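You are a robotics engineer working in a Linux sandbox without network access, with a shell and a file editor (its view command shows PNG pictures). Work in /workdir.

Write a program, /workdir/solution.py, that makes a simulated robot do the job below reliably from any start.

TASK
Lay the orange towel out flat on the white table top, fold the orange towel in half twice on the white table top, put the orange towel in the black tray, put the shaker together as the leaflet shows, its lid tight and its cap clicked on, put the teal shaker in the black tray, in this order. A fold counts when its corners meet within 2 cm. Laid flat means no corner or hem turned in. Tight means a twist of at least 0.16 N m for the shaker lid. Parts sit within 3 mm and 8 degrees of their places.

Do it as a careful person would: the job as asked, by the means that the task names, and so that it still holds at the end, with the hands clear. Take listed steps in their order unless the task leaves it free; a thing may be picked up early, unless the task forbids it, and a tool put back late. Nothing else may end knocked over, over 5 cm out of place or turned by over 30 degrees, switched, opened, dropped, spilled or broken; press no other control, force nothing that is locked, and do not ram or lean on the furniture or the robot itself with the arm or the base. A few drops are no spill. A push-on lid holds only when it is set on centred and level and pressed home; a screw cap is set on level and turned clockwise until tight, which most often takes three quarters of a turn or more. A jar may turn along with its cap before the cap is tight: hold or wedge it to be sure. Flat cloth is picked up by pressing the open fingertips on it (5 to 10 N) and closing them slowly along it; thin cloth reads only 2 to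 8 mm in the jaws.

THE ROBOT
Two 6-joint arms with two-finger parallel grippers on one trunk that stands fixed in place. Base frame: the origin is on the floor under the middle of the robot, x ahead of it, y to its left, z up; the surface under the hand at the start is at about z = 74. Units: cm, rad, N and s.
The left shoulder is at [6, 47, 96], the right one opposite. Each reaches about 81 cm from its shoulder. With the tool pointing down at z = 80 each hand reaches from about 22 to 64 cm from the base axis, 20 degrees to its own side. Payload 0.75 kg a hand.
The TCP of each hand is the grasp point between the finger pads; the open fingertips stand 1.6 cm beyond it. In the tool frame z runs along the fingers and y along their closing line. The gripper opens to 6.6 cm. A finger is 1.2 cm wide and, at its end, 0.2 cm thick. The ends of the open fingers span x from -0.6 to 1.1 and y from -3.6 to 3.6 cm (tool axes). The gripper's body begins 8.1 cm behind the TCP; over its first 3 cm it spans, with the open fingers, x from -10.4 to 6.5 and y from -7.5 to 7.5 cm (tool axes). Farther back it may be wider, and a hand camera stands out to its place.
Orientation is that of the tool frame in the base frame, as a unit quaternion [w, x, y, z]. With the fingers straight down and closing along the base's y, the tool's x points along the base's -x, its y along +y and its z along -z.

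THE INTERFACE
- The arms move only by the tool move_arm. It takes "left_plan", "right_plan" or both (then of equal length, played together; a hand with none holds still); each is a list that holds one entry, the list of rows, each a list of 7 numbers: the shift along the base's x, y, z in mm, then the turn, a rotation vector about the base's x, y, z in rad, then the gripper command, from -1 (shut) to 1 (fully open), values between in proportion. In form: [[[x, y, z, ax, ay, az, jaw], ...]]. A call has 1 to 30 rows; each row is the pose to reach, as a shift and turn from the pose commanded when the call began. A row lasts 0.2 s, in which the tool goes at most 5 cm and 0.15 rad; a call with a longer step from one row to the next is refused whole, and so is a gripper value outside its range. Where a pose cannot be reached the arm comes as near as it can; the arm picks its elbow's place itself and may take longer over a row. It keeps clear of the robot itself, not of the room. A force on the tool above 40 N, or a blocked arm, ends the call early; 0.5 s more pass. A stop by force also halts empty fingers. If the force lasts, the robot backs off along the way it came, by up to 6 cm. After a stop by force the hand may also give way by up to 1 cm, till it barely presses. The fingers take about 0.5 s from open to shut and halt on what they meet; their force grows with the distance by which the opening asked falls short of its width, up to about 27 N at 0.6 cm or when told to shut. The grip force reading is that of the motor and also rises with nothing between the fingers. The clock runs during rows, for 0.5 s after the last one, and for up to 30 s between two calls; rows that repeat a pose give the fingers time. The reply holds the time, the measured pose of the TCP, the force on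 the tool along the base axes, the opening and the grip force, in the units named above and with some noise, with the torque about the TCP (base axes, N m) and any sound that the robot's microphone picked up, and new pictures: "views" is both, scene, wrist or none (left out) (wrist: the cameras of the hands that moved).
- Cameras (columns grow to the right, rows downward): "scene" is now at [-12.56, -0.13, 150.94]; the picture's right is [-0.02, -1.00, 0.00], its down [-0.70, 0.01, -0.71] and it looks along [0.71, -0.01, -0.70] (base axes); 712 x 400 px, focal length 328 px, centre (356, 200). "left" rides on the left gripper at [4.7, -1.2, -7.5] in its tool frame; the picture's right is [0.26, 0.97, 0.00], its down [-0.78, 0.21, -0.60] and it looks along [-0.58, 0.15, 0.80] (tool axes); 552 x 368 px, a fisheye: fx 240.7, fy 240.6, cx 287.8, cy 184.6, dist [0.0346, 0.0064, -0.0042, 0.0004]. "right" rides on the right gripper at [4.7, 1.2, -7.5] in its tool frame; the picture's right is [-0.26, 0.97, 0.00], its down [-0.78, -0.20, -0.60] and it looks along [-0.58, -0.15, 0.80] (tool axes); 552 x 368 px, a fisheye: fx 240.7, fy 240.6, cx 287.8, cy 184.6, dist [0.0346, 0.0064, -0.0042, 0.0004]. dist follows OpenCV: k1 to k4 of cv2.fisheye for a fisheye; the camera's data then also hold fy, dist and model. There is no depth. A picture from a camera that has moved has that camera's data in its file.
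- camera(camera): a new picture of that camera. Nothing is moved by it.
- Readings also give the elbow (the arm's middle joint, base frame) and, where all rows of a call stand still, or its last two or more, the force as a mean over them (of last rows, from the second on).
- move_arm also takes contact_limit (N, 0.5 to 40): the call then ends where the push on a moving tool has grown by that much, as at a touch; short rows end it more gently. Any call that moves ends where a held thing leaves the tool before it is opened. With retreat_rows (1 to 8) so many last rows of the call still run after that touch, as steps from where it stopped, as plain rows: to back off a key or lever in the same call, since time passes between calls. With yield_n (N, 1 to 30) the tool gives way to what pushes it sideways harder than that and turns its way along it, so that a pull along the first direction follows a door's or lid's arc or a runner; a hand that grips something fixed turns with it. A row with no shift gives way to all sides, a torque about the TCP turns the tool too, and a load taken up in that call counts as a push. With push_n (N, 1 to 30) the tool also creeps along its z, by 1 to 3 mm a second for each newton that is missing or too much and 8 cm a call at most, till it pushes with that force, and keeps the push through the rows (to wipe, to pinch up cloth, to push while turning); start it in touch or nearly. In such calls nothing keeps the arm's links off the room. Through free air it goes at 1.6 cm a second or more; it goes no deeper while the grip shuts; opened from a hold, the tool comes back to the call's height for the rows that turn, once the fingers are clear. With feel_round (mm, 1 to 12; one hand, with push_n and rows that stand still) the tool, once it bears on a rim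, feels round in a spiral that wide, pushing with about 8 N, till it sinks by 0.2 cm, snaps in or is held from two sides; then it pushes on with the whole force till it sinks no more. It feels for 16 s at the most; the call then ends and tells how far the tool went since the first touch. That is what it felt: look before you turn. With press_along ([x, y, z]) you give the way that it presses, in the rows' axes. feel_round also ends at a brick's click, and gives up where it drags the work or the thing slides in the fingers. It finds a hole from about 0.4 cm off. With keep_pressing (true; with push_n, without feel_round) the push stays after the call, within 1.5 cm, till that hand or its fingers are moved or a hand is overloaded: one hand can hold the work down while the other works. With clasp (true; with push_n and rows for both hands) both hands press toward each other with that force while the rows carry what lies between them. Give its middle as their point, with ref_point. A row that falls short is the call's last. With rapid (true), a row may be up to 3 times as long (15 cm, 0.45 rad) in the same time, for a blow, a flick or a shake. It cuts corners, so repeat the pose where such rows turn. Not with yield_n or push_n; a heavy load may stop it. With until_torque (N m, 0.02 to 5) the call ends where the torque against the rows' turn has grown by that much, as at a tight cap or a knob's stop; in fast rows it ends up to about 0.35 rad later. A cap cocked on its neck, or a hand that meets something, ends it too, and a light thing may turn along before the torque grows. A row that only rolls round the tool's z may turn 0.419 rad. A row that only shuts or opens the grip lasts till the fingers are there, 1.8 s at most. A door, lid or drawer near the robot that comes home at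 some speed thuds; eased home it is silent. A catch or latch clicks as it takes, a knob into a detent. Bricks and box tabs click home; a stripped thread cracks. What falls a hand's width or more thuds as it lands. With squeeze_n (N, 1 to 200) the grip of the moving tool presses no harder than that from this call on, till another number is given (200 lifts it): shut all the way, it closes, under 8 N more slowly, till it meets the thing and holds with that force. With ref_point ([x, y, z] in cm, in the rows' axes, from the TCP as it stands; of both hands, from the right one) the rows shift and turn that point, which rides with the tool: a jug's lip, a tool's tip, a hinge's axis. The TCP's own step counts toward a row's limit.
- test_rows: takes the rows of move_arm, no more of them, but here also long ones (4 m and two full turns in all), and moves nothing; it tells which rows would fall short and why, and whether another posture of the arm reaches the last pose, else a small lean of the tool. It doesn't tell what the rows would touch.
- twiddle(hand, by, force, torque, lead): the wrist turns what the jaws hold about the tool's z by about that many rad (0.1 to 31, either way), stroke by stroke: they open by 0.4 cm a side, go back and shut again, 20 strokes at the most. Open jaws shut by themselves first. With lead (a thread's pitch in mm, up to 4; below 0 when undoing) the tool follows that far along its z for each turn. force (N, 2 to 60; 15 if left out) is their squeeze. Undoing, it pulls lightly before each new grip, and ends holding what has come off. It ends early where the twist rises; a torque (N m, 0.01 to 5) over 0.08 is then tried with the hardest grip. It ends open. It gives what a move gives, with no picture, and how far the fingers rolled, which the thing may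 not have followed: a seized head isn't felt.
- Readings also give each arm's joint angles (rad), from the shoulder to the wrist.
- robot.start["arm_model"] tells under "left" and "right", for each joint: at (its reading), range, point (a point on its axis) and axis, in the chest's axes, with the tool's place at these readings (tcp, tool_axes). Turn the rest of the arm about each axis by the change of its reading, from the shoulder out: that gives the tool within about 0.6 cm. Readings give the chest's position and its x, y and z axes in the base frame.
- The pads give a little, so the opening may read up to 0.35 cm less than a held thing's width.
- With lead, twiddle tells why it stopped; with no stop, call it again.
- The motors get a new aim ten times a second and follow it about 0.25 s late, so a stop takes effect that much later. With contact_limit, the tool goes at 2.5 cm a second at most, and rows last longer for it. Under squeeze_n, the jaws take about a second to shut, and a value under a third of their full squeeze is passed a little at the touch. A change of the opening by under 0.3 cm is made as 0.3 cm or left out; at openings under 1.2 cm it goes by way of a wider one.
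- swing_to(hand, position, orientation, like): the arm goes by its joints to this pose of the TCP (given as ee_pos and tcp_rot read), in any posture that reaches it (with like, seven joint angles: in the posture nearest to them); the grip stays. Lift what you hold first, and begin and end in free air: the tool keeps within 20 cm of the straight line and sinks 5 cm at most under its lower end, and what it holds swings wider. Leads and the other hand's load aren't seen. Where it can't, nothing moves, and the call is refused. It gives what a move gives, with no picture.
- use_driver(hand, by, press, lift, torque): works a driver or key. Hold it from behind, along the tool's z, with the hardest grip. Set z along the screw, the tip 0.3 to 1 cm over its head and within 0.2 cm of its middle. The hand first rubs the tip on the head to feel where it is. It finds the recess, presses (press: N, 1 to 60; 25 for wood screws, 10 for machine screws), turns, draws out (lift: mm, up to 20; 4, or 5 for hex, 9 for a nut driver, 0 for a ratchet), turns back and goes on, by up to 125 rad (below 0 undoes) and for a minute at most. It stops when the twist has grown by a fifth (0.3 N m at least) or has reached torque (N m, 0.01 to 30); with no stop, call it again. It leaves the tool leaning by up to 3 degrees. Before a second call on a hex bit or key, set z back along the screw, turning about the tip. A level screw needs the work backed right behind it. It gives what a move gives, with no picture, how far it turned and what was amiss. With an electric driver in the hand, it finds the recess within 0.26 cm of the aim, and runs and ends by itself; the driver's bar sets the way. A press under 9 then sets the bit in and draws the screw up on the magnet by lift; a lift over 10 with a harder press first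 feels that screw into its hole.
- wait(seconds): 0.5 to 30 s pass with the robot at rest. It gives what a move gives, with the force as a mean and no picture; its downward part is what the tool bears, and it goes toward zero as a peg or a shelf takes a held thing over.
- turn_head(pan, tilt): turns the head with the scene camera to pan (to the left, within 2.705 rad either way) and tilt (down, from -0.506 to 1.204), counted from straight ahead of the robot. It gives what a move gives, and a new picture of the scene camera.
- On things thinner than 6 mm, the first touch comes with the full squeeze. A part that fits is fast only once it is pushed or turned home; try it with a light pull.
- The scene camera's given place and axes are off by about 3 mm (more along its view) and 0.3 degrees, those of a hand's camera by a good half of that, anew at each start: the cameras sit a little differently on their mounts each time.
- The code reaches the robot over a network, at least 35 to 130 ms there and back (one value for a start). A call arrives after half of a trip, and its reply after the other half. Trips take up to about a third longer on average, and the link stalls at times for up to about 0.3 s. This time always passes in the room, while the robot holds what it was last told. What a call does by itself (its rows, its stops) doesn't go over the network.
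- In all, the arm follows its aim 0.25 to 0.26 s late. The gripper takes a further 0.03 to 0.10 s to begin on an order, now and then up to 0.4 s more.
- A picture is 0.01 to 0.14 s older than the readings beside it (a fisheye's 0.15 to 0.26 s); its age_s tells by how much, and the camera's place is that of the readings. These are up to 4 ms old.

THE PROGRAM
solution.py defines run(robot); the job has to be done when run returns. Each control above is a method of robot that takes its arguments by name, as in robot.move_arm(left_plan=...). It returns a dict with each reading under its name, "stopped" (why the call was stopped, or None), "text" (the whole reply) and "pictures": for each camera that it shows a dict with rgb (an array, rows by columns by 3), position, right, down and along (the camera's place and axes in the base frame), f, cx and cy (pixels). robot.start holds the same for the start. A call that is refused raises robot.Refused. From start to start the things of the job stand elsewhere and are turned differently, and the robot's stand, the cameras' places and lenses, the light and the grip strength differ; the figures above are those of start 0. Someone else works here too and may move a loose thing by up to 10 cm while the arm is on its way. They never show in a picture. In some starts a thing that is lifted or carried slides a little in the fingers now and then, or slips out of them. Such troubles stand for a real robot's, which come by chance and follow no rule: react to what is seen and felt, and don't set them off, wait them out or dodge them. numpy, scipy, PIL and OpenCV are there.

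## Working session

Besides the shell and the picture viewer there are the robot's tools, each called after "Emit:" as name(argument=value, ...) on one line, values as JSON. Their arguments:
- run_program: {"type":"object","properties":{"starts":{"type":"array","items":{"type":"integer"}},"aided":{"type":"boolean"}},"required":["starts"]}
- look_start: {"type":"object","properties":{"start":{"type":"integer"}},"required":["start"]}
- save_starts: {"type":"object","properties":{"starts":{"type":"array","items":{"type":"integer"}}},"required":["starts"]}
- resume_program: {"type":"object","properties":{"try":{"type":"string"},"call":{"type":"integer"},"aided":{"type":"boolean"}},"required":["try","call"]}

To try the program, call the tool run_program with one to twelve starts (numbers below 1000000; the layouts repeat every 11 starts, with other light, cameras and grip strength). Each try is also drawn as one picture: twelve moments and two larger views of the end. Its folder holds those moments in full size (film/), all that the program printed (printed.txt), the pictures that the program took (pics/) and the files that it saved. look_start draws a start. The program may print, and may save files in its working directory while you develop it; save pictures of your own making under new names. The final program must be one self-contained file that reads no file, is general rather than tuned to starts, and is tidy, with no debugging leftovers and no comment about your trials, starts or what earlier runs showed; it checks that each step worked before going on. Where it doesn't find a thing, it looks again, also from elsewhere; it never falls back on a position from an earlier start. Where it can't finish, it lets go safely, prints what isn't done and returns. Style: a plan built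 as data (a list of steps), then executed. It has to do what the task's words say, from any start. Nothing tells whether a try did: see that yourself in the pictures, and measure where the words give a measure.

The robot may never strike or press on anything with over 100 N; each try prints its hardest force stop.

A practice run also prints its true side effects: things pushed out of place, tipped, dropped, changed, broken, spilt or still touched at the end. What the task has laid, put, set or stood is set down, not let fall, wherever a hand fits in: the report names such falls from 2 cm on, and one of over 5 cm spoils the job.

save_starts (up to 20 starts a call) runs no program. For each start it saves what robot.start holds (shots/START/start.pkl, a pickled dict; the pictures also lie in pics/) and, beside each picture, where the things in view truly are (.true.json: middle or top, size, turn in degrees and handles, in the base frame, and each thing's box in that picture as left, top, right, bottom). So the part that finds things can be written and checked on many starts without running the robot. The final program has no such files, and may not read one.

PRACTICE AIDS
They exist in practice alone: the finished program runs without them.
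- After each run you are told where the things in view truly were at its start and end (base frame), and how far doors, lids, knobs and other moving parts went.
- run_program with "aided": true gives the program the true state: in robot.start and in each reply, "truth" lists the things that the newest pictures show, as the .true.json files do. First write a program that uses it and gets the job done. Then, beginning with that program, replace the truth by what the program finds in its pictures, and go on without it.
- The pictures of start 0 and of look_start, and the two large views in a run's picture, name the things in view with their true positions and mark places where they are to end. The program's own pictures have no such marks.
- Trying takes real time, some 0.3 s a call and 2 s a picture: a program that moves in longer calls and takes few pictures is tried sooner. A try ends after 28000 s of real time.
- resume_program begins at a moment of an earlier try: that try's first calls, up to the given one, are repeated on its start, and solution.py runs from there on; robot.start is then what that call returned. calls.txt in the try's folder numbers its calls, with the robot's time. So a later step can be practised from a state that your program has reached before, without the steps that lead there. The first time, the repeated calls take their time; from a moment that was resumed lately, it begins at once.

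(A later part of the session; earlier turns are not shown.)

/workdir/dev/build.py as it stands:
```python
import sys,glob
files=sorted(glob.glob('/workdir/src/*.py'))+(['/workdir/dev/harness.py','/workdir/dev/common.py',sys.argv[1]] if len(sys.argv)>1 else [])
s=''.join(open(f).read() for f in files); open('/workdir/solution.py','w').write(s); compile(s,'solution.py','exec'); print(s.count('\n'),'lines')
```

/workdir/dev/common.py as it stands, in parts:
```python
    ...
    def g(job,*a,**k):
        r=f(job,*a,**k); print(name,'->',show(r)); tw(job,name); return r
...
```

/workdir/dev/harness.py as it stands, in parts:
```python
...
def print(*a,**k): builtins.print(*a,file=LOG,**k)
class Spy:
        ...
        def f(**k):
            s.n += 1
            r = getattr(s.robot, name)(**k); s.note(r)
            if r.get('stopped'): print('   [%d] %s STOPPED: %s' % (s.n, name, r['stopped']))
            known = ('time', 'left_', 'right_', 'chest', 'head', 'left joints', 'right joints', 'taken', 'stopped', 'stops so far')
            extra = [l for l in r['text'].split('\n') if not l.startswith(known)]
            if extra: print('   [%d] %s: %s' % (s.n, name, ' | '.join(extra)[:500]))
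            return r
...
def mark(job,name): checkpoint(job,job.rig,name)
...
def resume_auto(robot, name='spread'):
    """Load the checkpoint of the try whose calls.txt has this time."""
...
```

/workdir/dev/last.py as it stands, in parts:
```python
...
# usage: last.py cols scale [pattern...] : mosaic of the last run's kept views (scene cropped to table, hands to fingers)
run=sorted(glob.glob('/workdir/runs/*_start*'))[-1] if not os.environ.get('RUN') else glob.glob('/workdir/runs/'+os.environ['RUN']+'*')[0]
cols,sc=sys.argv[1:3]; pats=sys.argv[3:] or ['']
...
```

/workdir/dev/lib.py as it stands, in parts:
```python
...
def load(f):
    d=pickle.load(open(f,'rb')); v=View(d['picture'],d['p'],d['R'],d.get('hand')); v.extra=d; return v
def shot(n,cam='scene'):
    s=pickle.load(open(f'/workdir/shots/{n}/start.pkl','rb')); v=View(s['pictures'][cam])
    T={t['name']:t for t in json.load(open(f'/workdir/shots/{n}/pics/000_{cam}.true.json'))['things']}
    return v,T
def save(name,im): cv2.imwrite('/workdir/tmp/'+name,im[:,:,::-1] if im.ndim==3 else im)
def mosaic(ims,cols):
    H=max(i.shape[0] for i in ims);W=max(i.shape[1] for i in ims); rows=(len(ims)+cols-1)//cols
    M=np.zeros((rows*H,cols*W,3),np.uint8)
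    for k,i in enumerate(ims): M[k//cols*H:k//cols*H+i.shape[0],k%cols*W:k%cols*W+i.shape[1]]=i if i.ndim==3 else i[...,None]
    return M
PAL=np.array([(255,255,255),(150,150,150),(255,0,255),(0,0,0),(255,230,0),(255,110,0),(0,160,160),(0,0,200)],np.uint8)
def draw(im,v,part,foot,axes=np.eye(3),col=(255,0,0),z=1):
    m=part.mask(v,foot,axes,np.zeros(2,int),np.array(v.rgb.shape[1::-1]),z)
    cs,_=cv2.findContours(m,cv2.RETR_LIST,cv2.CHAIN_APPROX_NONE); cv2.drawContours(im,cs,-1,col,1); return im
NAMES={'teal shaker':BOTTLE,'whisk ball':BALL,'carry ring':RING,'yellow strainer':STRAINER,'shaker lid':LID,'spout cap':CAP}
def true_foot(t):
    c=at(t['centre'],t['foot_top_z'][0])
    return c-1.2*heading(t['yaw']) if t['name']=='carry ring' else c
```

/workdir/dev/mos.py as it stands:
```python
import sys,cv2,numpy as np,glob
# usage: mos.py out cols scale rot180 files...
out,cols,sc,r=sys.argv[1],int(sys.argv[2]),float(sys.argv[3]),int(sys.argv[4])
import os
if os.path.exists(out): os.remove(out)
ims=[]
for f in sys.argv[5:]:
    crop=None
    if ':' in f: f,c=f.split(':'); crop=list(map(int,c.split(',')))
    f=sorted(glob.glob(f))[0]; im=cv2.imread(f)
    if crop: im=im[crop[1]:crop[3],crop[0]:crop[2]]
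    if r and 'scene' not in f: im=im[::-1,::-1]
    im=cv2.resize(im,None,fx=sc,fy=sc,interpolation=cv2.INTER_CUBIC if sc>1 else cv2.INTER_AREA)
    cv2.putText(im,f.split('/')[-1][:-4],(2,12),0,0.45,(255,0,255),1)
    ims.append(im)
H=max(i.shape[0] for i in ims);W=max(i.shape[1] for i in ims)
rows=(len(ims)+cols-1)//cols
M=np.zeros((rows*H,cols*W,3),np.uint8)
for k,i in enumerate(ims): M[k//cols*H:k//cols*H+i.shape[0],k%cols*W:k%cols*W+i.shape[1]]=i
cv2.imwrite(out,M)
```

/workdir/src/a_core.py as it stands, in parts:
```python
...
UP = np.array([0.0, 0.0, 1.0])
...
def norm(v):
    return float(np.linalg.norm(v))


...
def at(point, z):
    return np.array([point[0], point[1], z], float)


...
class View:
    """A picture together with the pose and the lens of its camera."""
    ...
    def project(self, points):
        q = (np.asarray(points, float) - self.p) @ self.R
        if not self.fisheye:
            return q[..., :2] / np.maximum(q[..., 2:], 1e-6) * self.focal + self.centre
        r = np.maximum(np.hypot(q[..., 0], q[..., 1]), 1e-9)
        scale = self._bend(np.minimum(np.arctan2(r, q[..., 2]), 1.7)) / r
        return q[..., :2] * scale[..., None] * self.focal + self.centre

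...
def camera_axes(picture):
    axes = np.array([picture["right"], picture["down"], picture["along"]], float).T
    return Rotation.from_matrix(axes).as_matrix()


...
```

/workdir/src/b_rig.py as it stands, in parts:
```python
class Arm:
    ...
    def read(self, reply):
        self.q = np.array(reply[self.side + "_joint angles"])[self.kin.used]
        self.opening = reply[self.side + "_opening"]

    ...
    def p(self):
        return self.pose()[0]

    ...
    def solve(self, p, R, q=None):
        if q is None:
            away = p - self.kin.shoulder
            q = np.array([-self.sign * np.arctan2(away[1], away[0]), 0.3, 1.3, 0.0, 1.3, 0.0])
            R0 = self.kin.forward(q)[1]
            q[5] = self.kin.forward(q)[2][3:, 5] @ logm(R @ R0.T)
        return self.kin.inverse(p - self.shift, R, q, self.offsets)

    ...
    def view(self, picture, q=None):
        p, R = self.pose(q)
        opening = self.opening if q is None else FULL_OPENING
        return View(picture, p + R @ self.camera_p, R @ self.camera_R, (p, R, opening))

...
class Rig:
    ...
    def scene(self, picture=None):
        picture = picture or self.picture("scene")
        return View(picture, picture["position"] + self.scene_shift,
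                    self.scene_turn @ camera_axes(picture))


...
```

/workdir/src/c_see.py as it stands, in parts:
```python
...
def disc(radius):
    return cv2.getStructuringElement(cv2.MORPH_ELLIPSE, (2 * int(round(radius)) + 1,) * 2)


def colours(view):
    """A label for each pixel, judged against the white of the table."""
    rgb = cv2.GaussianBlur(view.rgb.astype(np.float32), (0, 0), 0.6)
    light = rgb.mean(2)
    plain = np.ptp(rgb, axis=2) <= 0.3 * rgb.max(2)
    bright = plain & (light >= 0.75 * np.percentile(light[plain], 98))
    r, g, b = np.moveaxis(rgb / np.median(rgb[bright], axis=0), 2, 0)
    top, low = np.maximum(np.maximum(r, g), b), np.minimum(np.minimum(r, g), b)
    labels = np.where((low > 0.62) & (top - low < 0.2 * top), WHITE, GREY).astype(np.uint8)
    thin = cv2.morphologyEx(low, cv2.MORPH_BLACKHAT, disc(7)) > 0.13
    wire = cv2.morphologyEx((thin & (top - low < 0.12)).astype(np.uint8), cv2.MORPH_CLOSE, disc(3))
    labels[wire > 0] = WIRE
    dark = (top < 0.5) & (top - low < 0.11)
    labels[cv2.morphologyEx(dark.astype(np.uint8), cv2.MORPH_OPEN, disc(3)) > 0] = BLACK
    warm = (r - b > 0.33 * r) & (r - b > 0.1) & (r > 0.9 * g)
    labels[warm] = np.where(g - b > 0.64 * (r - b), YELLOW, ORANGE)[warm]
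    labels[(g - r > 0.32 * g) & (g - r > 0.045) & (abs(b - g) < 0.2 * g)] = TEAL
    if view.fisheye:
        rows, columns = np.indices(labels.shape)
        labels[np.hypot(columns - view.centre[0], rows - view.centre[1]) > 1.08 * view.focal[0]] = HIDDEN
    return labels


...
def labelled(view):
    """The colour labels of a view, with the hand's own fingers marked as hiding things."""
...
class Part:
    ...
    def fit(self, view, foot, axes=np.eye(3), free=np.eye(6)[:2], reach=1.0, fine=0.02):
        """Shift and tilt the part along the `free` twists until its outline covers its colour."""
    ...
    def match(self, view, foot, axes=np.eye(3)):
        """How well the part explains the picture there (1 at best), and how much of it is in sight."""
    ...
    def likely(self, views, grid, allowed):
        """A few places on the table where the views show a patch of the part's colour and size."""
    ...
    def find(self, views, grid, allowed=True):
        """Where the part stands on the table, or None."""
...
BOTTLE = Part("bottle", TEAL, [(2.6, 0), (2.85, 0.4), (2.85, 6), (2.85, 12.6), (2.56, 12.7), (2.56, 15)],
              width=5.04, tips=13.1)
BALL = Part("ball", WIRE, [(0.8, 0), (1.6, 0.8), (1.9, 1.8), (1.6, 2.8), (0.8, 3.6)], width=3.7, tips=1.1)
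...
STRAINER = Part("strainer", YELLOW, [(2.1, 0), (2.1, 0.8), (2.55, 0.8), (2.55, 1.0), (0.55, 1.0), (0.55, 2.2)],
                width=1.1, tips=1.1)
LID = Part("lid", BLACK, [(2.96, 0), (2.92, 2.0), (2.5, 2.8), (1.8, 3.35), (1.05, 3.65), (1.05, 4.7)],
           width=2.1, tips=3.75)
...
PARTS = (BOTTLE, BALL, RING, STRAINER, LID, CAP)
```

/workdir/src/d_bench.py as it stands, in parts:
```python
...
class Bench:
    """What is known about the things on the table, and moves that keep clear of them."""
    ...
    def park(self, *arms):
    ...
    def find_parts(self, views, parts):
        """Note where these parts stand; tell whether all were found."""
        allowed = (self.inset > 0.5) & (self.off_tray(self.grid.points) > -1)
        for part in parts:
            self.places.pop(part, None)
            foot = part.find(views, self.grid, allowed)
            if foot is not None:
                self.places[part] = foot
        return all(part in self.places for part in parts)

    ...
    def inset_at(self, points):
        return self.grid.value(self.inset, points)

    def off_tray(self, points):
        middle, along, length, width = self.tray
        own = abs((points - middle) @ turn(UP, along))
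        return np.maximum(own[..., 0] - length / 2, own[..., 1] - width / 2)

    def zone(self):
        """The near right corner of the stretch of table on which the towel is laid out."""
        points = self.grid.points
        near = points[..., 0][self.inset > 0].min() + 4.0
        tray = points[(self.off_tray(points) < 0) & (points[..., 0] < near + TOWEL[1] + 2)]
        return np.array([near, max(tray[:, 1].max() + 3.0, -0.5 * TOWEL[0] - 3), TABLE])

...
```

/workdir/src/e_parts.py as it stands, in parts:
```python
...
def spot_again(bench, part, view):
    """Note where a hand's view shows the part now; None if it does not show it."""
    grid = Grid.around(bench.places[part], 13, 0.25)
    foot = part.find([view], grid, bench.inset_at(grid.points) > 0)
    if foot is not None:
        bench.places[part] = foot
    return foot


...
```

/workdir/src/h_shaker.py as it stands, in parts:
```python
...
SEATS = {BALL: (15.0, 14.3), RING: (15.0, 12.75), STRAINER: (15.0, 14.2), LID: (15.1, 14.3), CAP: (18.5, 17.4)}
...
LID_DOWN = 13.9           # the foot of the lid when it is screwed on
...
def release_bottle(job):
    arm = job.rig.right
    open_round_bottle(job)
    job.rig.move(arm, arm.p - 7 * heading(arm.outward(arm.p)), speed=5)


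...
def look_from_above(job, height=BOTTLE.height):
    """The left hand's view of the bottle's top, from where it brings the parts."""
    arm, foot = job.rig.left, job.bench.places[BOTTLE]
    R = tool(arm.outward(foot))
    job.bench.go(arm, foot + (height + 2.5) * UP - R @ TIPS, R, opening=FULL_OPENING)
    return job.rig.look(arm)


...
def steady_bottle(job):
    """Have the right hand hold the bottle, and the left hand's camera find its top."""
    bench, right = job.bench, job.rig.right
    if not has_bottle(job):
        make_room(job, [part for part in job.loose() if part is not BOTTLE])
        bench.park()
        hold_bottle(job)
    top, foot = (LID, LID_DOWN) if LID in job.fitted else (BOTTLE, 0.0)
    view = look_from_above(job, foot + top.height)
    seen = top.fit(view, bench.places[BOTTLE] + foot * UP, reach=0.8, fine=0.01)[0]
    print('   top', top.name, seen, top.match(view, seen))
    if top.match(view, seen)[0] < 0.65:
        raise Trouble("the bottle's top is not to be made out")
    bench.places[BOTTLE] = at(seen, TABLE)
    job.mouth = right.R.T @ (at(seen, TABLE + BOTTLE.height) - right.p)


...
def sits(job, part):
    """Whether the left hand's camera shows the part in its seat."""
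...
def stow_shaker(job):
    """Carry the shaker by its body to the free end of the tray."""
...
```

```bash
cd /workdir && for s in 0 2 3 5; do echo "=== $s"; grep -v "^==\|File\|~~\|\^\^\|Traceback" runs/041_start$s/log.txt | sed 's/np.float64//g; s/\(\.[0-9][0-9]\)[0-9]*/\1/g; s/ L \[.*//' | awk '/miss/{m=m" "$2":"$3$4$5$6; if($2+0<15.6&&$2+0>15.5) m=" "$2":"$3$4$5$6; next} {if(m)print "      miss",m; m=""; print}' | cut -c1-190 | head -${N:-48}; done
```

```text
=== 0
>> stood c161 shaker [36.1  5.7] z74.0 y-53 t0
True
   tray (array([ 51.97, -42.58,  74.  ]), -10.14, 36.95, 24.04) spot [ 63.72 -39.58  74.  ] 6.00
   right sees [36.38  5.71 74.  ] ((0.94), (0.88))
   right sees [36.34  5.77 74.  ] ((0.93), (0.88))
   right sees [36.25  5.68 74.  ] ((0.95), (0.81))
   top bottle [36.44  5.63 74.  ] ((0.95), (0.53))
   empty 0.03
   in hand ball [0.02 0.07 2.57] [-0.11  0.01  2.57] [-0.11  0.01  2.57] tipped 0.0 [0.84 0.85 0.84 0.85]
   in hand ball [-0.11  0.01  2.57] [ 0.02 -0.06  2.57] [-0.04 -0.12  2.96] tipped 4.3 [0.71 0.85 0.72 0.87]
      miss  15.55:[-0.01-0.07-0.08] 15.15:[-0.03-0.04-0.05] 14.75:[-0.01-0.-0.05] 14.40:[-0.01-0.-0.12]
>> entry c211 shaker [36.   5.7] z74.0 y-53 t0 | ball [36.1  5.6] z88.3 y-96 t1
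      miss  14.35:[0.030.05-0.16] 14.30:[-0.030.02-0.08]
>> seat c214 shaker [36.   5.7] z74.0 y-53 t0 | ball [36.1  5.6] z88.2 y-96 t1
     short -0.07
   [215] move_arm: heard: thud
   full 0.08
>> SITS c219 shaker [36.   5.7] z74.0 y-53 t0 | ball [36.1  5.6] z74.4 y-96 t0
   top bottle [36.3   5.59 74.  ] ((0.95), (0.52))
   in hand ring [ 0.42 -0.    1.83] [0.26 0.05 1.83] [0.25 0.05 1.82] tipped 0.8 [0.78 0.86 0.78 0.86]
   in hand ring [0.26 0.05 1.83] [0.26 0.05 1.83] [0.25 0.05 1.8 ] tipped 1.1 [0.76 0.86 0.77 0.86]
      miss  15.55:[-0.03-0.02-0.08] 15.15:[-0.04-0.070.18] 14.75:[0.04-0.010.16] 14.40:[0.06-0.040.52]
>> entry c248 shaker [36.   5.7] z74.0 y-53 t0 | ring [35.86  5.65] z89.0 y-52 t0
   in hand ring [0.26 0.05 1.83] [0.22 0.06 1.83] [0.27 0.03 1.69] tipped 1.6 [0.77 0.86 0.78 0.85]
      miss  15.55:[0.01-0.050.03] 15.15:[-0.040.020.01] 14.75:[-0.08-0.010.17] 14.40:[-0.1-0.020.52]
>> entry c259 shaker [36.   5.7] z74.0 y-53 t0 | ring [35.76  5.65] z89.0 y-52 t0
   in hand ring [0.22 0.06 1.83] [0.24 0.06 1.83] [0.26 0.05 1.77] tipped 1.1 [0.77 0.86 0.78 0.86]
      miss  15.55:[0.04-0.04-0.02] 15.15:[0.02-0.1-0.02] 14.75:[0.060.01-0.03] 14.40:[0.010.01-0.
>> entry c270 shaker [36.   5.7] z74.0 y-53 t0 | ring [36.06  5.65] z88.5 y-52 t1
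   in hand ring [0.24 0.06 1.83] [0.24 0.02 1.83] [0.25 0.02 1.5 ] tipped 3.5 [0.7  0.76 0.73 0.74]
      miss  14.00:[0.010.010.14] 13.60:[0.04-0.080.25] 13.20:[0.06-0.060.07] 12.80:[0.04-0.040.01] 12.40:[0.04-0.010.35]
>> seat c277 shaker [36.   5.7] z74.0 y-53 t0 | ring [36.06  5.65] z86.8 y-52 t0
     short 5.93e-05
   sits ring [0.15 0.04 0.  ] [0.46 0.44 0.65 0.43] -51.0 -53.60
>> SITS c283 shaker [36.   5.7] z74.0 y-53 t0 | ring [36.06  5.65] z86.8 y-52 t0
   top bottle [36.4   5.51 74.  ] ((0.94), (0.39))
   in hand strainer [ 0.18 -0.13  2.75] [0.05 0.02 2.75] [0.05 0.02 2.73] tipped 0.0 [0.89 0.38 0.89 0.38]
   in hand strainer [0.05 0.02 2.75] [0.02 0.03 2.75] [0.02 0.03 2.75] tipped 0.3 [0.73 0.39 0.73 0.39]
      miss  15.55:[-0.070.01-0.01] 15.15:[-0.060.1-0.26] 14.75:[0.0.020.17] 14.40:[-0.05-0.010.13]
>> entry c314 shaker [36.   5.7] z74.0 y-53 t0 | strainer [36.   5.6] z88.5 y-110 t1
      miss  14.12:[-0.050.0.14] 13.85:[-0.02-0.020.36]
>> seat c317 shaker [36.   5.7] z74.0 y-53 t0 | strainer [36.   5.6] z88.2 y-110 t0
     short 0.00
   sits strainer [-0.04  0.    0.  ] [0.75 0.98 0.75 0.98] -52.5 -53.60
>> SITS c323 shaker [36.   5.7] z74.0 y-53 t0 | strainer [36.   5.6] z88.2 y-110 t0
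   top bottle [36.26  5.79 74.  ] ((0.02), (0.01))
    try: main(robot)
    fit(job,part); sits(job,part); T(job,'SITS',part.name); mark(job,part.name)
=== 2
>> stood c151 shaker [35.5  4.4] z74.0 y-7 t0
True
   tray (array([ 56.5 , -45.55,  74.  ]), 1.93, 37.57, 24.28) spot [ 68.   -40.05  74.  ] 6.03
   right sees [35.84  4.69 74.  ] ((0.94), (0.89))
   right sees [35.94  4.75 74.  ] ((0.95), (0.89))
   right sees [35.78  4.78 74.  ] ((0.96), (0.80))
   top bottle [35.79  4.66 74.  ] ((0.95), (0.57))
   empty 0.03
   in hand ball [0.21 0.04 2.83] [0.2  0.04 2.83] [0.11 0.04 2.66] tipped 4.8 [0.86 0.87 0.88 0.86]
   in hand ball [0.2  0.04 2.83] [ 0.35 -0.12  2.83] [ 0.46 -0.12  2.99] tipped 5.4 [0.78 0.87 0.78 0.88]
      miss  15.55:[-0.07-0.070.05] 15.15:[-0.04-0.030.] 14.75:[0.11-0.130.04] 14.40:[0.13-0.01-0.17]
>> entry c202 shaker [35.3  4.5] z74.0 y-7 t0 | ball [35.5  4.5] z88.2 y-109 t1
      miss  14.35:[0.-0.01-0.13] 14.30:[-0.010.0.04]
>> seat c205 shaker [35.3  4.5] z74.0 y-7 t0 | ball [35.4  4.6] z88.4 y-108 t1
     short 0.03
   [206] move_arm: heard: thud
   full 0.06
>> SITS c210 shaker [35.3  4.5] z74.0 y-7 t0 | ball [35.5  4.5] z74.4 y-108 t0
   top bottle [35.69  4.74 74.  ] ((0.95), (0.50))
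   in hand ring [0.31 0.07 1.65] [0.19 0.02 1.65] [0.21 0.02 1.57] tipped 0.3 [0.78 0.84 0.79 0.83]
   in hand ring [0.19 0.02 1.65] [0.19 0.02 1.65] [0.19 0.02 1.58] tipped 0.5 [0.77 0.84 0.77 0.83]
      miss  15.55:[-0.02-0.06-0.03] 15.15:[-0.01-0.050.07] 14.75:[-0.02-0.040.2] 14.40:[0.02-0.030.19]
>> entry c237 shaker [35.3  4.5] z74.0 y-7 t0 | ring [35.3   4.48] z87.5 y-4 t9
   in hand ring [0.19 0.02 1.65] [0.15 0.02 1.65] [ 0.29 -0.02  1.52] tipped 10.5 [0.55 0.77 0.7  0.67]
   in hand ring [0.19 0.02 1.65] [0.17 0.08 1.65] [0.23 0.03 1.68] tipped 8.6 [0.56 0.84 0.78 0.85]
      miss  15.55:[0.-0.060.03] 15.15:[-0.04-0.0.13] 14.75:[0.0.050.14] 14.40:[0.030.020.09]
>> entry c254 shaker [35.3  4.5] z74.0 y-7 t0 | ring [35.3   4.48] z88.3 y-4 t1
   in hand ring [0.23 0.03 1.68] [0.24 0.02 1.68] [0.24 0.02 1.66] tipped 0.3 [0.7  0.7  0.71 0.7 ]
      miss  14.00:[0.050.010.11] 13.60:[0.06-0.020.12] 13.20:[-0.030.08-0.13] 12.80:[-0.02-0.020.13] 12.40:[-0.03-0.040.45]
>> seat c261 shaker [35.3  4.5] z74.0 y-8 t0 | ring [35.3   4.38] z86.8 y-4 t1
     short 0.10
   sits ring [-0.04  0.    0.  ] [0.6  0.4  0.65 0.4 ] -4.5 -6.29
>> SITS c267 shaker [35.3  4.5] z74.0 y-8 t0 | ring [35.3   4.38] z86.8 y-4 t0
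   top bottle [35.72  4.71 74.  ] ((0.95), (0.41))
   in hand strainer [0.5  0.01 2.94] [0.51 0.02 2.94] [0.56 0.   2.86] tipped 2.1 [0.87 0.49 0.88 0.5 ]
   in hand strainer [0.51 0.02 2.94] [0.49 0.02 2.94] [0.55 0.   2.89] tipped 3.5 [0.73 0.52 0.73 0.53]
      miss  15.55:[0.1-0.080.32] 15.15:[0.11-0.090.35] 14.75:[0.09-0.060.36] 14.40:[-0.-0.030.24]
>> entry c306 shaker [35.3  4.5] z74.0 y-8 t0 | strainer [35.4  4.4] z88.7 y-105 t0
      miss  14.12:[0.02-0.030.51] 13.85:[-0.010.010.48]
>> seat c309 shaker [35.3  4.4] z74.0 y-8 t0 | strainer [35.4  4.4] z88.2 y-105 t3
     short 0.12
   sits strainer [0. 0. 0.] [0.74 0.96 0.74 0.96] -4.5 -6.29
>> SITS c315 shaker [35.3  4.5] z74.0 y-8 t0 | strainer [35.4  4.4] z88.2 y-104 t0
   top bottle [35.69  4.53 74.  ] ((0.17), (0.00))
    try: main(robot)
    fit(job,part); sits(job,part); T(job,'SITS',part.name); mark(job,part.name)
    steady_bottle(job)
    raise Trouble("the bottle's top is not to be made out")
=== 3
>> stood c261 shaker [36.   8.6] z74.0 y-51 t0
True
   tray (array([ 51.46, -39.04,  74.  ]), 13.39, 36.45, 24.42) spot [ 61.21 -31.54  74.  ] 6.00
   right sees [36.5   8.71 74.  ] ((0.93), (0.89))
   right sees [36.47  8.77 74.  ] ((0.93), (0.89))
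   right sees [36.34  8.64 74.  ] ((0.95), (0.83))
   top bottle [36.38  8.99 74.  ] ((0.96), (0.60))
   empty 0.02
   in hand ball [ 0.29 -0.04  2.7 ] [0.35 0.07 2.7 ] [0.36 0.08 2.73] tipped 0.5 [0.81 0.84 0.82 0.84]
   in hand ball [0.35 0.07 2.7 ] [ 0.53 -0.07  2.7 ] [ 0.54 -0.03  3.65] tipped 8.6 [0.7  0.85 0.72 0.91]
      miss  15.55:[0.03-0.040.16] 15.15:[0.03-0.030.07] 14.75:[-0.030.050.08] 14.40:[-0.010.02-0.01]
>> entry c311 shaker [35.8  8.8] z74.0 y-50 t0 | ball [35.8  8.7] z88.3 y175 t1
      miss  14.35:[0.090.050.04] 14.30:[-0.03-0.020.03]
>> seat c314 shaker [35.8  8.8] z74.0 y-50 t0 | ball [35.9  8.7] z88.3 y175 t1
     short 0.02
   [315] move_arm: heard: thud
   full 0.06
>> SITS c319 shaker [35.8  8.8] z74.0 y-50 t0 | ball [35.9  8.7] z74.4 y175 t0
   top bottle [36.42  9.04 74.  ] ((0.95), (0.51))
   in hand ring [ 0.5  -0.13  1.82] [0.26 0.03 1.82] [0.28 0.03 1.76] tipped 0.3 [0.78 0.85 0.79 0.84]
   in hand ring [0.26 0.03 1.82] [0.27 0.03 1.82] [0.27 0.03 1.76] tipped 1.6 [0.75 0.85 0.77 0.84]
      miss  15.55:[-0.01-0.02-0.19] 15.15:[-0.120.07-0.14] 14.75:[0.01-0.01-0.07] 14.40:[0.04-0.110.14]
>> entry c348 shaker [35.8  8.8] z74.0 y-50 t0 | ring [35.81  8.71] z88.5 y-49 t0
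   in hand ring [0.27 0.03 1.82] [0.3  0.01 1.82] [ 0.31 -0.01  1.45] tipped 3.2 [0.69 0.71 0.69 0.77]
      miss  14.00:[0.-0.040.02] 13.60:[0.07-0.010.09] 13.20:[0.-0.010.11] 12.80:[0.0.050.02] 12.40:[0.030.020.42]
>> seat c355 shaker [35.7  8.8] z74.0 y-50 t0 | ring [35.71  8.91] z86.8 y-49 t0
     short 0.06
   sits ring [-0.11  0.04  0.  ] [0.49 0.4  0.66 0.42] -49.5 -49.71
>> SITS c361 shaker [35.7  8.8] z74.0 y-50 t0 | ring [35.71  8.81] z86.8 y-49 t0
   top bottle [36.29  9.07 74.  ] ((0.95), (0.42))
   in hand strainer [ 0.36 -0.02  2.85] [0.34 0.02 2.85] [0.42 0.02 2.86] tipped 3.5 [0.92 0.44 0.92 0.45]
   in hand strainer [0.34 0.02 2.85] [0.31 0.03 2.85] [0.37 0.02 2.83] tipped 2.7 [0.72 0.47 0.72 0.48]
      miss  15.55:[-0.03-0.05-0.05] 15.15:[-0.01-0.07-0.1] 14.75:[-0.01-0.070.3] 14.40:[0.02-0.030.3
>> entry c402 shaker [35.7  8.8] z74.0 y-50 t0 | strainer [35.7  8.7] z88.7 y-78 t0
      miss  14.12:[0.03-0.040.18] 13.85:[-0.03-0.030.31]
>> seat c405 shaker [35.7  8.8] z74.0 y-50 t0 | strainer [35.7  8.7] z88.2 y-78 t0
     short -0.03
   sits strainer [-0.08  0.04  0.  ] [0.73 0.97 0.75 0.97] -49.5 -49.71
>> SITS c411 shaker [35.8  8.8] z74.0 y-50 t0 | strainer [35.7  8.7] z88.2 y-78 t0
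   top bottle [36.24  8.87 74.  ] ((0.08), (0.00))
    try: main(robot)
    fit(job,part); sits(job,part); T(job,'SITS',part.name); mark(job,part.name)
    steady_bottle(job)
    raise Trouble("the bottle's top is not to be made out")
<run_path>.Trouble: the bottle's top is not to be made out

=== 5
   [80] move_arm STOPPED: stopped in row 3 (left hand): the force on the tool passed its limit at 40 N (the readings are from after the stop); the commanded pose is now the measured one
>> stood c181 shaker [36.2  4.9] z74.0 y-53 t0
True
   tray (array([ 53.15, -43.97,  74.  ]), 7.59, 36.42, 24.49) spot [ 63.4  -37.47  74.  ] 6.16
   right sees [36.03  4.78 74.  ] ((0.93), (0.88))
   right sees [36.03  4.72 74.  ] ((0.92), (0.88))
   right sees [35.91  4.62 74.  ] ((0.95), (0.80))
   top bottle [35.82  5.06 74.  ] ((0.98), (0.60))
   empty 0.01
    try: main(robot)
    fit(job,part); sits(job,part); T(job,'SITS',part.name); mark(job,part.name)
    R = bring(job, part)
    pick(job, part)
    pose = approach(bench, part)
    R = grip_axes(bench, part, foot, None if eye is None else [
        eye + off + back for off in range(-40, 41, 10) for back in (0, 180)])
    raise Trouble(f"the {part.name} is out of reach")
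<run_path>.Trouble: the ball is out of reach
```

```bash
cd /workdir && cat >> dev/lib.py <<'E'
class _Unp(pickle.Unpickler):
    def persistent_load(s, n): return globals()[n]
def ck(path): return _Unp(open('/workdir/runs/'+path,'rb')).load()[0]
E
python3 - <<'E'
exec(open('dev/lib.py').read())
for n in ('room','stood'):
    j=ck('041_start5/ck_%s.pkl'%n); print({p.name:f[:2].round(1).tolist() for p,f in j.bench.places.items()}, j.bench.zone())
E
sed -n 74,82p runs/041_start5/trace.txt | cut -c1-110; ls runs/041_start5/pics | grep png | head -30 | tr '\n' ' '; ls runs/041_start5/v | grep png | head -8 | tr '\n' ' '; python3 dev/mos.py tmp/m.png 3 0.75 1 $(ls runs/041_start5/pics/*left.png | sed -n 2,6p) $(ls runs/041_start5/pics/*scene.png | sed -n 2p):80,30,632,398
```

```text
{'strainer': [30.0, 26.8], 'lid': [54.9, 28.4], 'cap': [41.1, 24.8], 'ball': [69.6, -11.7], 'ring': [45.2, 32.9], 'bottle': [59.8, 35.6]} [ 29.  -25.3  74. ]
{'strainer': [30.0, 26.8], 'lid': [54.9, 28.4], 'cap': [41.1, 24.8], 'ball': [69.6, -11.7], 'ring': [45.2, 32.9], 'bottle': [36.0, 4.8]} [ 29.  -25.3  74. ]
100 move_arm t195.9 l tips [49.68 16.02 74.31] z [ 0.04 -0.03 -1.  ] o 6.60 F [-8.7, 6.5, 6.3] r tips [ 25.05 
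101 move_arm t196.9 l tips [49.66 15.98 74.28] z [ 0.04 -0.03 -1.  ] o 6.60 F [-2.5, 1.3, 8.9] r tips [ 25.05 
102 move_arm t197.9 l tips [49.7  16.02 74.26] z [ 0.05 -0.03 -1.  ] o 6.60 F [3.2, -2.2, 12.2] r tips [ 25.05
103 move_arm t199.8 l tips [49.69 16.12 74.21] z [ 0.05 -0.03 -1.  ] o 5.90 F [1.9, -1.7, 9.8] r tips [ 25.05 
104 move_arm t201.0 l tips [49.75 16.08 75.24] z [ 0.05 -0.03 -1.  ] o 5.90 F [3.3, -2.1, -4.5] r tips [ 25.05
105 move_arm t207.7 l tips [44.97 32.81 75.55] z [ 0.05 -0.03 -1.  ] o 5.90 F [0.7, -1.6, 2.9] r tips [ 25.05 
106 move_arm t208.5 l tips [45.   32.85 75.55] z [ 0.05 -0.03 -1.  ] o 5.90 F [0.8, -1.0, 3.6] r tips [ 25.05 
107 move_arm t210.6 l tips [45.17 32.96 74.19] z [ 0.05 -0.03 -1.  ] o 5.90 F [-10.3, 3.0, 9.8] r tips [ 25.05
108 move_arm t212.6 l tips [45.34 32.77 74.23] z [ 0.05 -0.03 -1.  ] o 6.60 F [-8.2, 1.1, 9.8] r tips [ 25.05 
000_left.png 000_right.png 000_scene.png 002_scene.png 004_left.png 007_left.png 009_left.png 012_left.png 015_left.png 017_left.png 020_left.png 022_left.png 026_right.png 029_right.png 032_right.png 034_right.png 037_right.png 039_right.png 042_right.png 044_right.png 079_left.png 081_left.png 083_left.png 086_left.png 088_scene.png 090_left.png 093_left.png 107_left.png 111_left.png 116_left.png 001_scene_c69.png 002_left_c71.png 003_left_c73.png 004_left_c86.png 005_left_c89.png 006_left_c94.png 007_left_c111.png 008_left_c114.png 
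```

View /workdir/tmp/m.png

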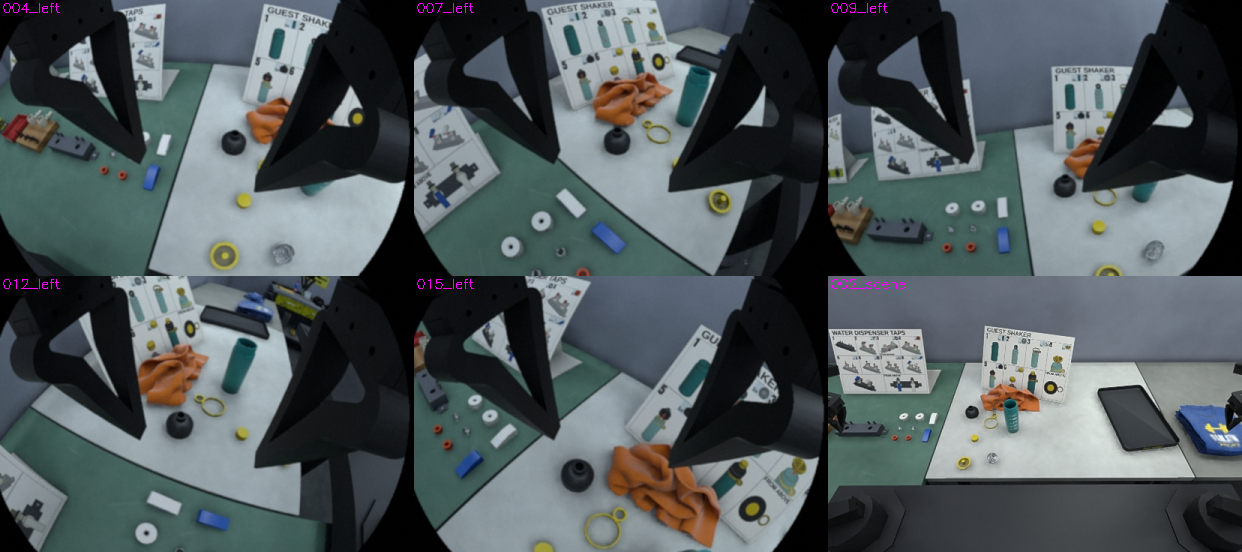

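```bash
cd /workdir && cat >> dev/lib.py <<'E'
def pic(path):
    d=json.load(open(path[:-4]+'.json')); d=dict(d.get('camera',d)); d['rgb']=cv2.imread(path)[:,:,::-1].copy(); return d
def calviews(run,name='room'):
    """The 17 calibration views of a run, calibrated."""
    job=ck('%s/ck_%s.pkl'%(run,name)); rig=job.rig; views=[]; P='/workdir/runs/%s/pics/'%run
    for arm in rig.arms:
        fs=sorted(glob.glob(P+'*_%s.png'%arm.side)); p0=pic(fs[0]); 
        for f in fs[1:9]:
            d=pic(f); Rc=camera_axes(d); s=arm.sign
            mount=np.array([[0.26*s,0.97,0],[-0.78,0.21*s,-0.6],[-0.58,0.15*s,0.8]]).T; mount=Rotation.from_matrix(mount).as_matrix()
            R=Rc@mount.T; p=np.array(d['position'])-R@[4.7,-1.2*s,-7.5]
            o,sh=arm.offsets,arm.shift; arm.offsets,arm.shift=np.zeros(6),np.zeros(3); q=arm.solve(p,R); arm.offsets,arm.shift=o,sh
            views.append(arm.view(d,q))
    views.append(rig.scene(pic(sorted(glob.glob(P+'*scene.png'))[1])))
    return job,views
E
head -c 400 runs/041_start5/pics/004_left.json; python3 - <<'E'
exec(open('dev/lib.py').read())
job,views=calviews('041_start5'); b=job.bench
allowed=(b.inset>0.5)&(b.off_tray(b.grid.points)>-1)
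print(BALL.likely(views,b.grid,allowed)); print(BALL.find(views,b.grid,allowed),BALL.score)
ims=[]
for f in [(31.4,16.3),(69.6,-11.7)]:
    f=at(f,74); m=np.array([BALL.match(v,f) for v in views]); print(m.T)
    for k in np.argsort(-m[:,1]/np.array([norm(v.p-f) for v in views]))[:4]:
        v=views[k]; c=v.project(f+1.8*UP).astype(int); c=np.clip(c,30,[520,337]); sl=(slice(c[1]-30,c[1]+30),slice(c[0]-30,c[0]+30))
        ims+=[cv2.resize(x[sl],None,fx=2.5,fy=2.5,interpolation=cv2.INTER_NEAREST) for x in (v.rgb,draw(PAL[labelled(v)],v,BALL,f))]
save('m.png',mosaic(ims,8))
E
```

```text
{"position": [28.55, 28.97, 109.67], "right": [-0.2576, 0.9662, 0.0048], "down": [0.7756, 0.2038, 0.5974], "along": [0.5762, 0.1575, -0.802], "f": 240.7, "cx": 287.8, "cy": 184.6, "fy": 240.6, "dist": [0.0346, 0.0064, -0.0042, 0.0004], "model": "fisheye", "age_s": 0.228}[array([31.5 , 16.25, 74.  ]), array([ 69.75, -11.25,  74.  ]), array([60.75, -8.75, 74.  ]), array([ 61.5, -14.5,  74. ])]
None 0.4179912522662364
[[0.41 0.   0.53 0.   0.   0.38 0.4  0.   0.73 0.   0.   0.   0.   0.66 0.45 0.   0.76]
 [1.   0.   1.   0.   0.   1.   1.   0.   0.81 0.   0.   0.   0.   1.   0.84 0.   1.  ]]
[[0.   0.15 0.   0.09 0.   0.   0.   0.   0.34 0.15 0.3  0.16 0.09 0.25 0.24 0.27 0.67]
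 [0.   0.77 0.   0.95 0.   0.   0.07 0.19 1.   1.   1.   0.98 0.96 0.81 0.98 0.91 1.  ]]
```

View /workdir/tmp/m.png

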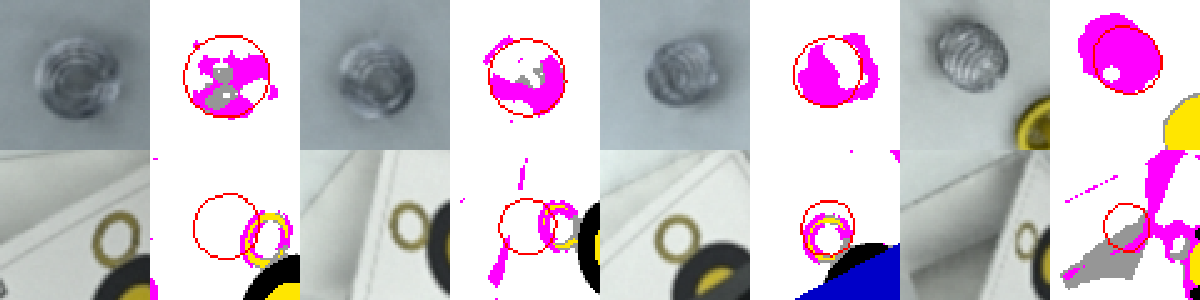

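```bash
cd /workdir && cat > tmp/ds.py <<'E'
exec(open('dev/lib.py').read())
import os
D={}
for d in sorted(glob.glob('runs/*_start*'),reverse=True):
    st=int(d.split('start')[1])
    if st in D: continue
    for name in('cal','room'):
        if os.path.exists(d+'/ck_%s.pkl'%name) and len(glob.glob(d+'/pics/*_right.png'))>8:
            try:
                job,views=calviews(d[5:],name); T=shot(st)[1]
                D[st]=(job.bench.inset,job.bench.tray,[(v.picture,v.p,v.R,v.hand) for v in views],{NAMES[n].name:true_foot(t) for n,t in T.items() if n in NAMES}); break
            except Exception as e: print(d,repr(e)[:80])
print(sorted(D)); pickle.dump(D,open('tmp/ds.pkl','wb'))
E
python3 tmp/ds.py; cat > tmp/ev.py <<'E'
exec(open('dev/lib.py').read())
import sys
D=pickle.load(open('tmp/ds.pkl','rb')); b=Bench(None)
for st,(inset,tray,vs,T) in sorted(D.items()):
    b.inset,b.tray=inset,tray; views=[View(*v) for v in vs]; allowed=(b.inset>0.5)&(b.off_tray(b.grid.points)>-1); out=[]
    for part in ([BALL] if len(sys.argv)<2 else PARTS):
        if part.name not in T: continue
        t=T[part.name]; far=np.linalg.norm(b.grid.points-t,axis=-1)>6
        for sub in (views,[views[k] for k in(0,4,7,5,16)]):
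            f=part.find(sub,b.grid,allowed&~far); s=part.score; g=part.find(sub,b.grid,allowed&far)
            out.append('%s %.2f/%.2f%s'%(part.name[:3],s,part.score,'' if g is None else str(g[:2].round())))
    print(st,' '.join(out))
E
python3 tmp/ev.py
```

```text
[0, 1, 2, 3, 4, 5, 6, 7, 8, 9, 10, 17, 18]
0 bal 0.65/0.17 bal 0.66/0.32
1 bal 0.63/0.17 bal 0.71/0.20
2 bal 0.70/0.23 bal 0.68/0.29
3 bal 0.48/0.21 bal 0.60/0.24
4 bal 0.72/0.21 bal 0.77/0.27
5 bal 0.42/0.20 bal 0.47/0.64[ 70. -11.]
6 bal 0.66/0.29 bal 0.75/0.25
7 bal 0.66/0.20 bal 0.64/0.26
8 bal 0.77/0.38 bal 0.80/0.43
9 bal 0.73/0.22 bal 0.70/0.36
10 bal 0.65/0.26 bal 0.63/0.31
17 bal 0.72/0.34 bal 0.70/0.42
18 bal 0.76/0.21 bal 0.78/0.26
```

```bash
cd /workdir && python3 - <<'E'
exec(open('dev/lib.py').read())
D=pickle.load(open('tmp/ds.pkl','rb'))
for st,(inset,tray,vs,T) in sorted(D.items()):
    out=[]
    for k in (0,8,16):
        v=View(*vs[k]); rgb = cv2.GaussianBlur(v.rgb.astype(np.float32), (0, 0), 0.6); light = rgb.mean(2); plain = np.ptp(rgb, axis=2) <= 0.3 * rgb.max(2)
        bright = plain & (light >= 0.75 * np.percentile(light[plain], 98)); low=(rgb/np.median(rgb[bright],axis=0)).min(2)
        bh=cv2.morphologyEx(low, cv2.MORPH_BLACKHAT, disc(7)); out.append(np.percentile(bh[bright],[50,80]).round(3).tolist())
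    print(st,out)
E
sed -i 's/cv2.MORPH_BLACKHAT, disc(7)) > 0.13/cv2.MORPH_BLACKHAT, disc(7)) > 0.085/' src/c_see.py; python3 tmp/ev.py
```

```text
0 [[0.004, 0.012], [0.004, 0.01], [0.009, 0.024]]
1 [[0.005, 0.013], [0.003, 0.008], [0.007, 0.023]]
2 [[0.008, 0.018], [0.01, 0.02], [0.013, 0.029]]
3 [[0.005, 0.013], [0.009, 0.019], [0.01, 0.025]]
4 [[0.006, 0.015], [0.007, 0.015], [0.008, 0.022]]
5 [[0.005, 0.013], [0.005, 0.012], [0.008, 0.022]]
6 [[0.004, 0.011], [0.005, 0.011], [0.008, 0.022]]
7 [[0.01, 0.021], [0.007, 0.015], [0.018, 0.036]]
8 [[0.009, 0.019], [0.004, 0.011], [0.012, 0.032]]
9 [[0.006, 0.014], [0.005, 0.012], [0.014, 0.033]]
10 [[0.015, 0.03], [0.002, 0.009], [0.008, 0.024]]
17 [[0.006, 0.015], [0.004, 0.011], [0.01, 0.028]]
18 [[0.005, 0.014], [0.009, 0.018], [0.01, 0.028]]
0 bal 0.73/0.33 bal 0.72/0.53[ 71. -17.]
1 bal 0.71/0.33 bal 0.68/0.30
2 bal 0.70/0.34 bal 0.64/0.44
3 bal 0.60/0.37 bal 0.63/0.37
4 bal 0.70/0.33 bal 0.68/0.42
5 bal 0.60/0.30 bal 0.62/0.50[ 69. -12.]
6 bal 0.72/0.30 bal 0.73/0.45[71. 27.]
7 bal 0.72/0.34 bal 0.70/0.44[69. -3.]
8 bal 0.75/0.44 bal 0.72/0.49[68. 27.]
9 bal 0.74/0.33 bal 0.66/0.43
10 bal 0.67/0.41 bal 0.64/0.45[71. -6.]
17 bal 0.67/0.46[71. 26.] bal 0.72/0.44[71. 28.]
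18 bal 0.71/0.33 bal 0.74/0.43
```

```bash
cd /workdir && grep -E "^(7[4-9]|8[0-5]) " runs/041_start5/trace.txt | cut -c1-100; python3 - <<'E'
p='src/c_see.py'; s=open(p).read()
s=s.replace('disc(7)) > 0.085','disc(7)) > 0.09'); open(p,'w').write(s)
p='src/d_bench.py'; s=open(p).read()
s=s.replace('''        allowed = (self.inset > 0.5) & (self.off_tray(self.grid.points) > -1)
        for part in parts:
            self.places.pop(part, None)
            foot = part.find(views, self.grid, allowed)''','''        for part in parts:
            self.places.pop(part, None)
            foot = part.find(views, self.grid, self.at_hand(self.grid.points))''')
s=s.replace('''    def off_tray(self, points):''','''    def at_hand(self, points):
        """Whether these points lie on the bare table, within the left hand's reach."""
        reach = np.linalg.norm((points - self.rig.left.kin.shoulder)[..., :2], axis=-1)
        return (self.inset_at(points) > 0) & (self.off_tray(points) > -1) & (reach < 68)

    def off_tray(self, points):''')
open(p,'w').write(s)
p='src/e_parts.py'; s=open(p).read()
s=s.replace("bench.inset_at(grid.points) > 0)","bench.at_hand(grid.points))"); open(p,'w').write(s)
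p='src/h_shaker.py'; s=open(p).read()
a=s.index('    top, foot = (LID, LID_DOWN)'); b=s.index("    view = look_from_above(job, foot + top.height)")
s=s[:a]+'''    elif job.fitted[-1:] == [STRAINER]:       # it hides the mouth, and lies in it with some play
        return
    top = next(part for part in (LID, STRAINER, BOTTLE) if part in job.fitted + [BOTTLE])
    foot = {LID: LID_DOWN, STRAINER: SEATS[STRAINER][1], BOTTLE: 0.0}[top]
'''+s[b:]
s=s.replace("if top.match(view, seen)[0] < 0.65","if top.match(view, seen)[0] < 0.6")
open(p,'w').write(s)
E
cat > dev/x10.py <<'E'
def main(robot):
    job=resume_auto(robot,'strainer')
    for part in PARTS[4:]:
        fit(job,part); sits(job,part); T(job,'SITS',part.name); mark(job,part.name)
    if job.bench.tray[0][0]>53:
        job.bench.park(); release_bottle(job); job.bench.park(); print('REHOLD')
    stow_shaker(job); T(job,'end','cap','lid','ring','strainer','ball')
E
grep "checkpoint strainer" runs/041*/log.txt; python3 dev/build.py dev/x10.py
```

```text
74 move_arm t160.6 l tips [49.51 19.29 75.62] z [ 0.34 -0.21 -0.92] o 6.58 F [5.1, -1.6, -3.9] r tip
75 move_arm t161.6 l tips [49.43 19.07 75.59] z [ 0.34 -0.22 -0.91] o 6.58 F [7.9, -4.7, -4.7] r tip
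76 move_arm t162.7 l tips [49.21 19.11 75.56] z [ 0.34 -0.22 -0.92] o 6.58 F [3.8, -2.6, -4.6] r tip
77 move_arm t163.8 l tips [49.57 19.13 75.76] z [ 0.35 -0.22 -0.91] o 6.58 F [1.2, -0.1, -3.9] r tip
78 move_arm t165.2 l tips [49.56 19.11 75.06] z [ 0.35 -0.22 -0.91] o 6.60 F [-4.7, 0.9, 15.3] r tip
79 move_arm t166.4 l tips [49.61 19.09 75.03] z [ 0.35 -0.23 -0.91] o 6.60 F [-9.9, 5.7, 27.0] r tip
80 move_arm t167.6 l tips [49.63 18.93 75.17] z [ 0.35 -0.23 -0.91] o 6.58 F [1.1, -2.7, 1.2] r tips
81 move_arm t169.7 l tips [49.69 19.1  75.21] z [ 0.35 -0.22 -0.91] o 0.00 F [-2.8, 2.0, 1.0] r tips
82 move_arm t171.5 l tips [49.65 19.06 75.2 ] z [ 0.35 -0.23 -0.91] o 6.58 F [-2.5, 1.1, 0.5] r tips
83 move_arm t172.9 l tips [49.37 19.25 78.85] z [ 0.34 -0.22 -0.92] o 6.58 F [1.1, -0.9, -5.1] r tip
84 move_arm t175.3 l tips [49.28 19.46 95.35] z [ 0.34 -0.21 -0.92] o 6.58 F [0.5, 0.1, -4.6] r tips
85 move_arm t178.2 l tips [49.57 18.9  78.69] z [ 0.38 -0.25 -0.89] o 6.58 F [1.6, 0.2, 3.5] r tips 
runs/041_start0/log.txt:== checkpoint strainer call 323 t 502.3 real 496
runs/041_start2/log.txt:== checkpoint strainer call 315 t 500.5 real 515
runs/041_start3/log.txt:== checkpoint strainer call 411 t 598.3 real 601
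2211 lines
```

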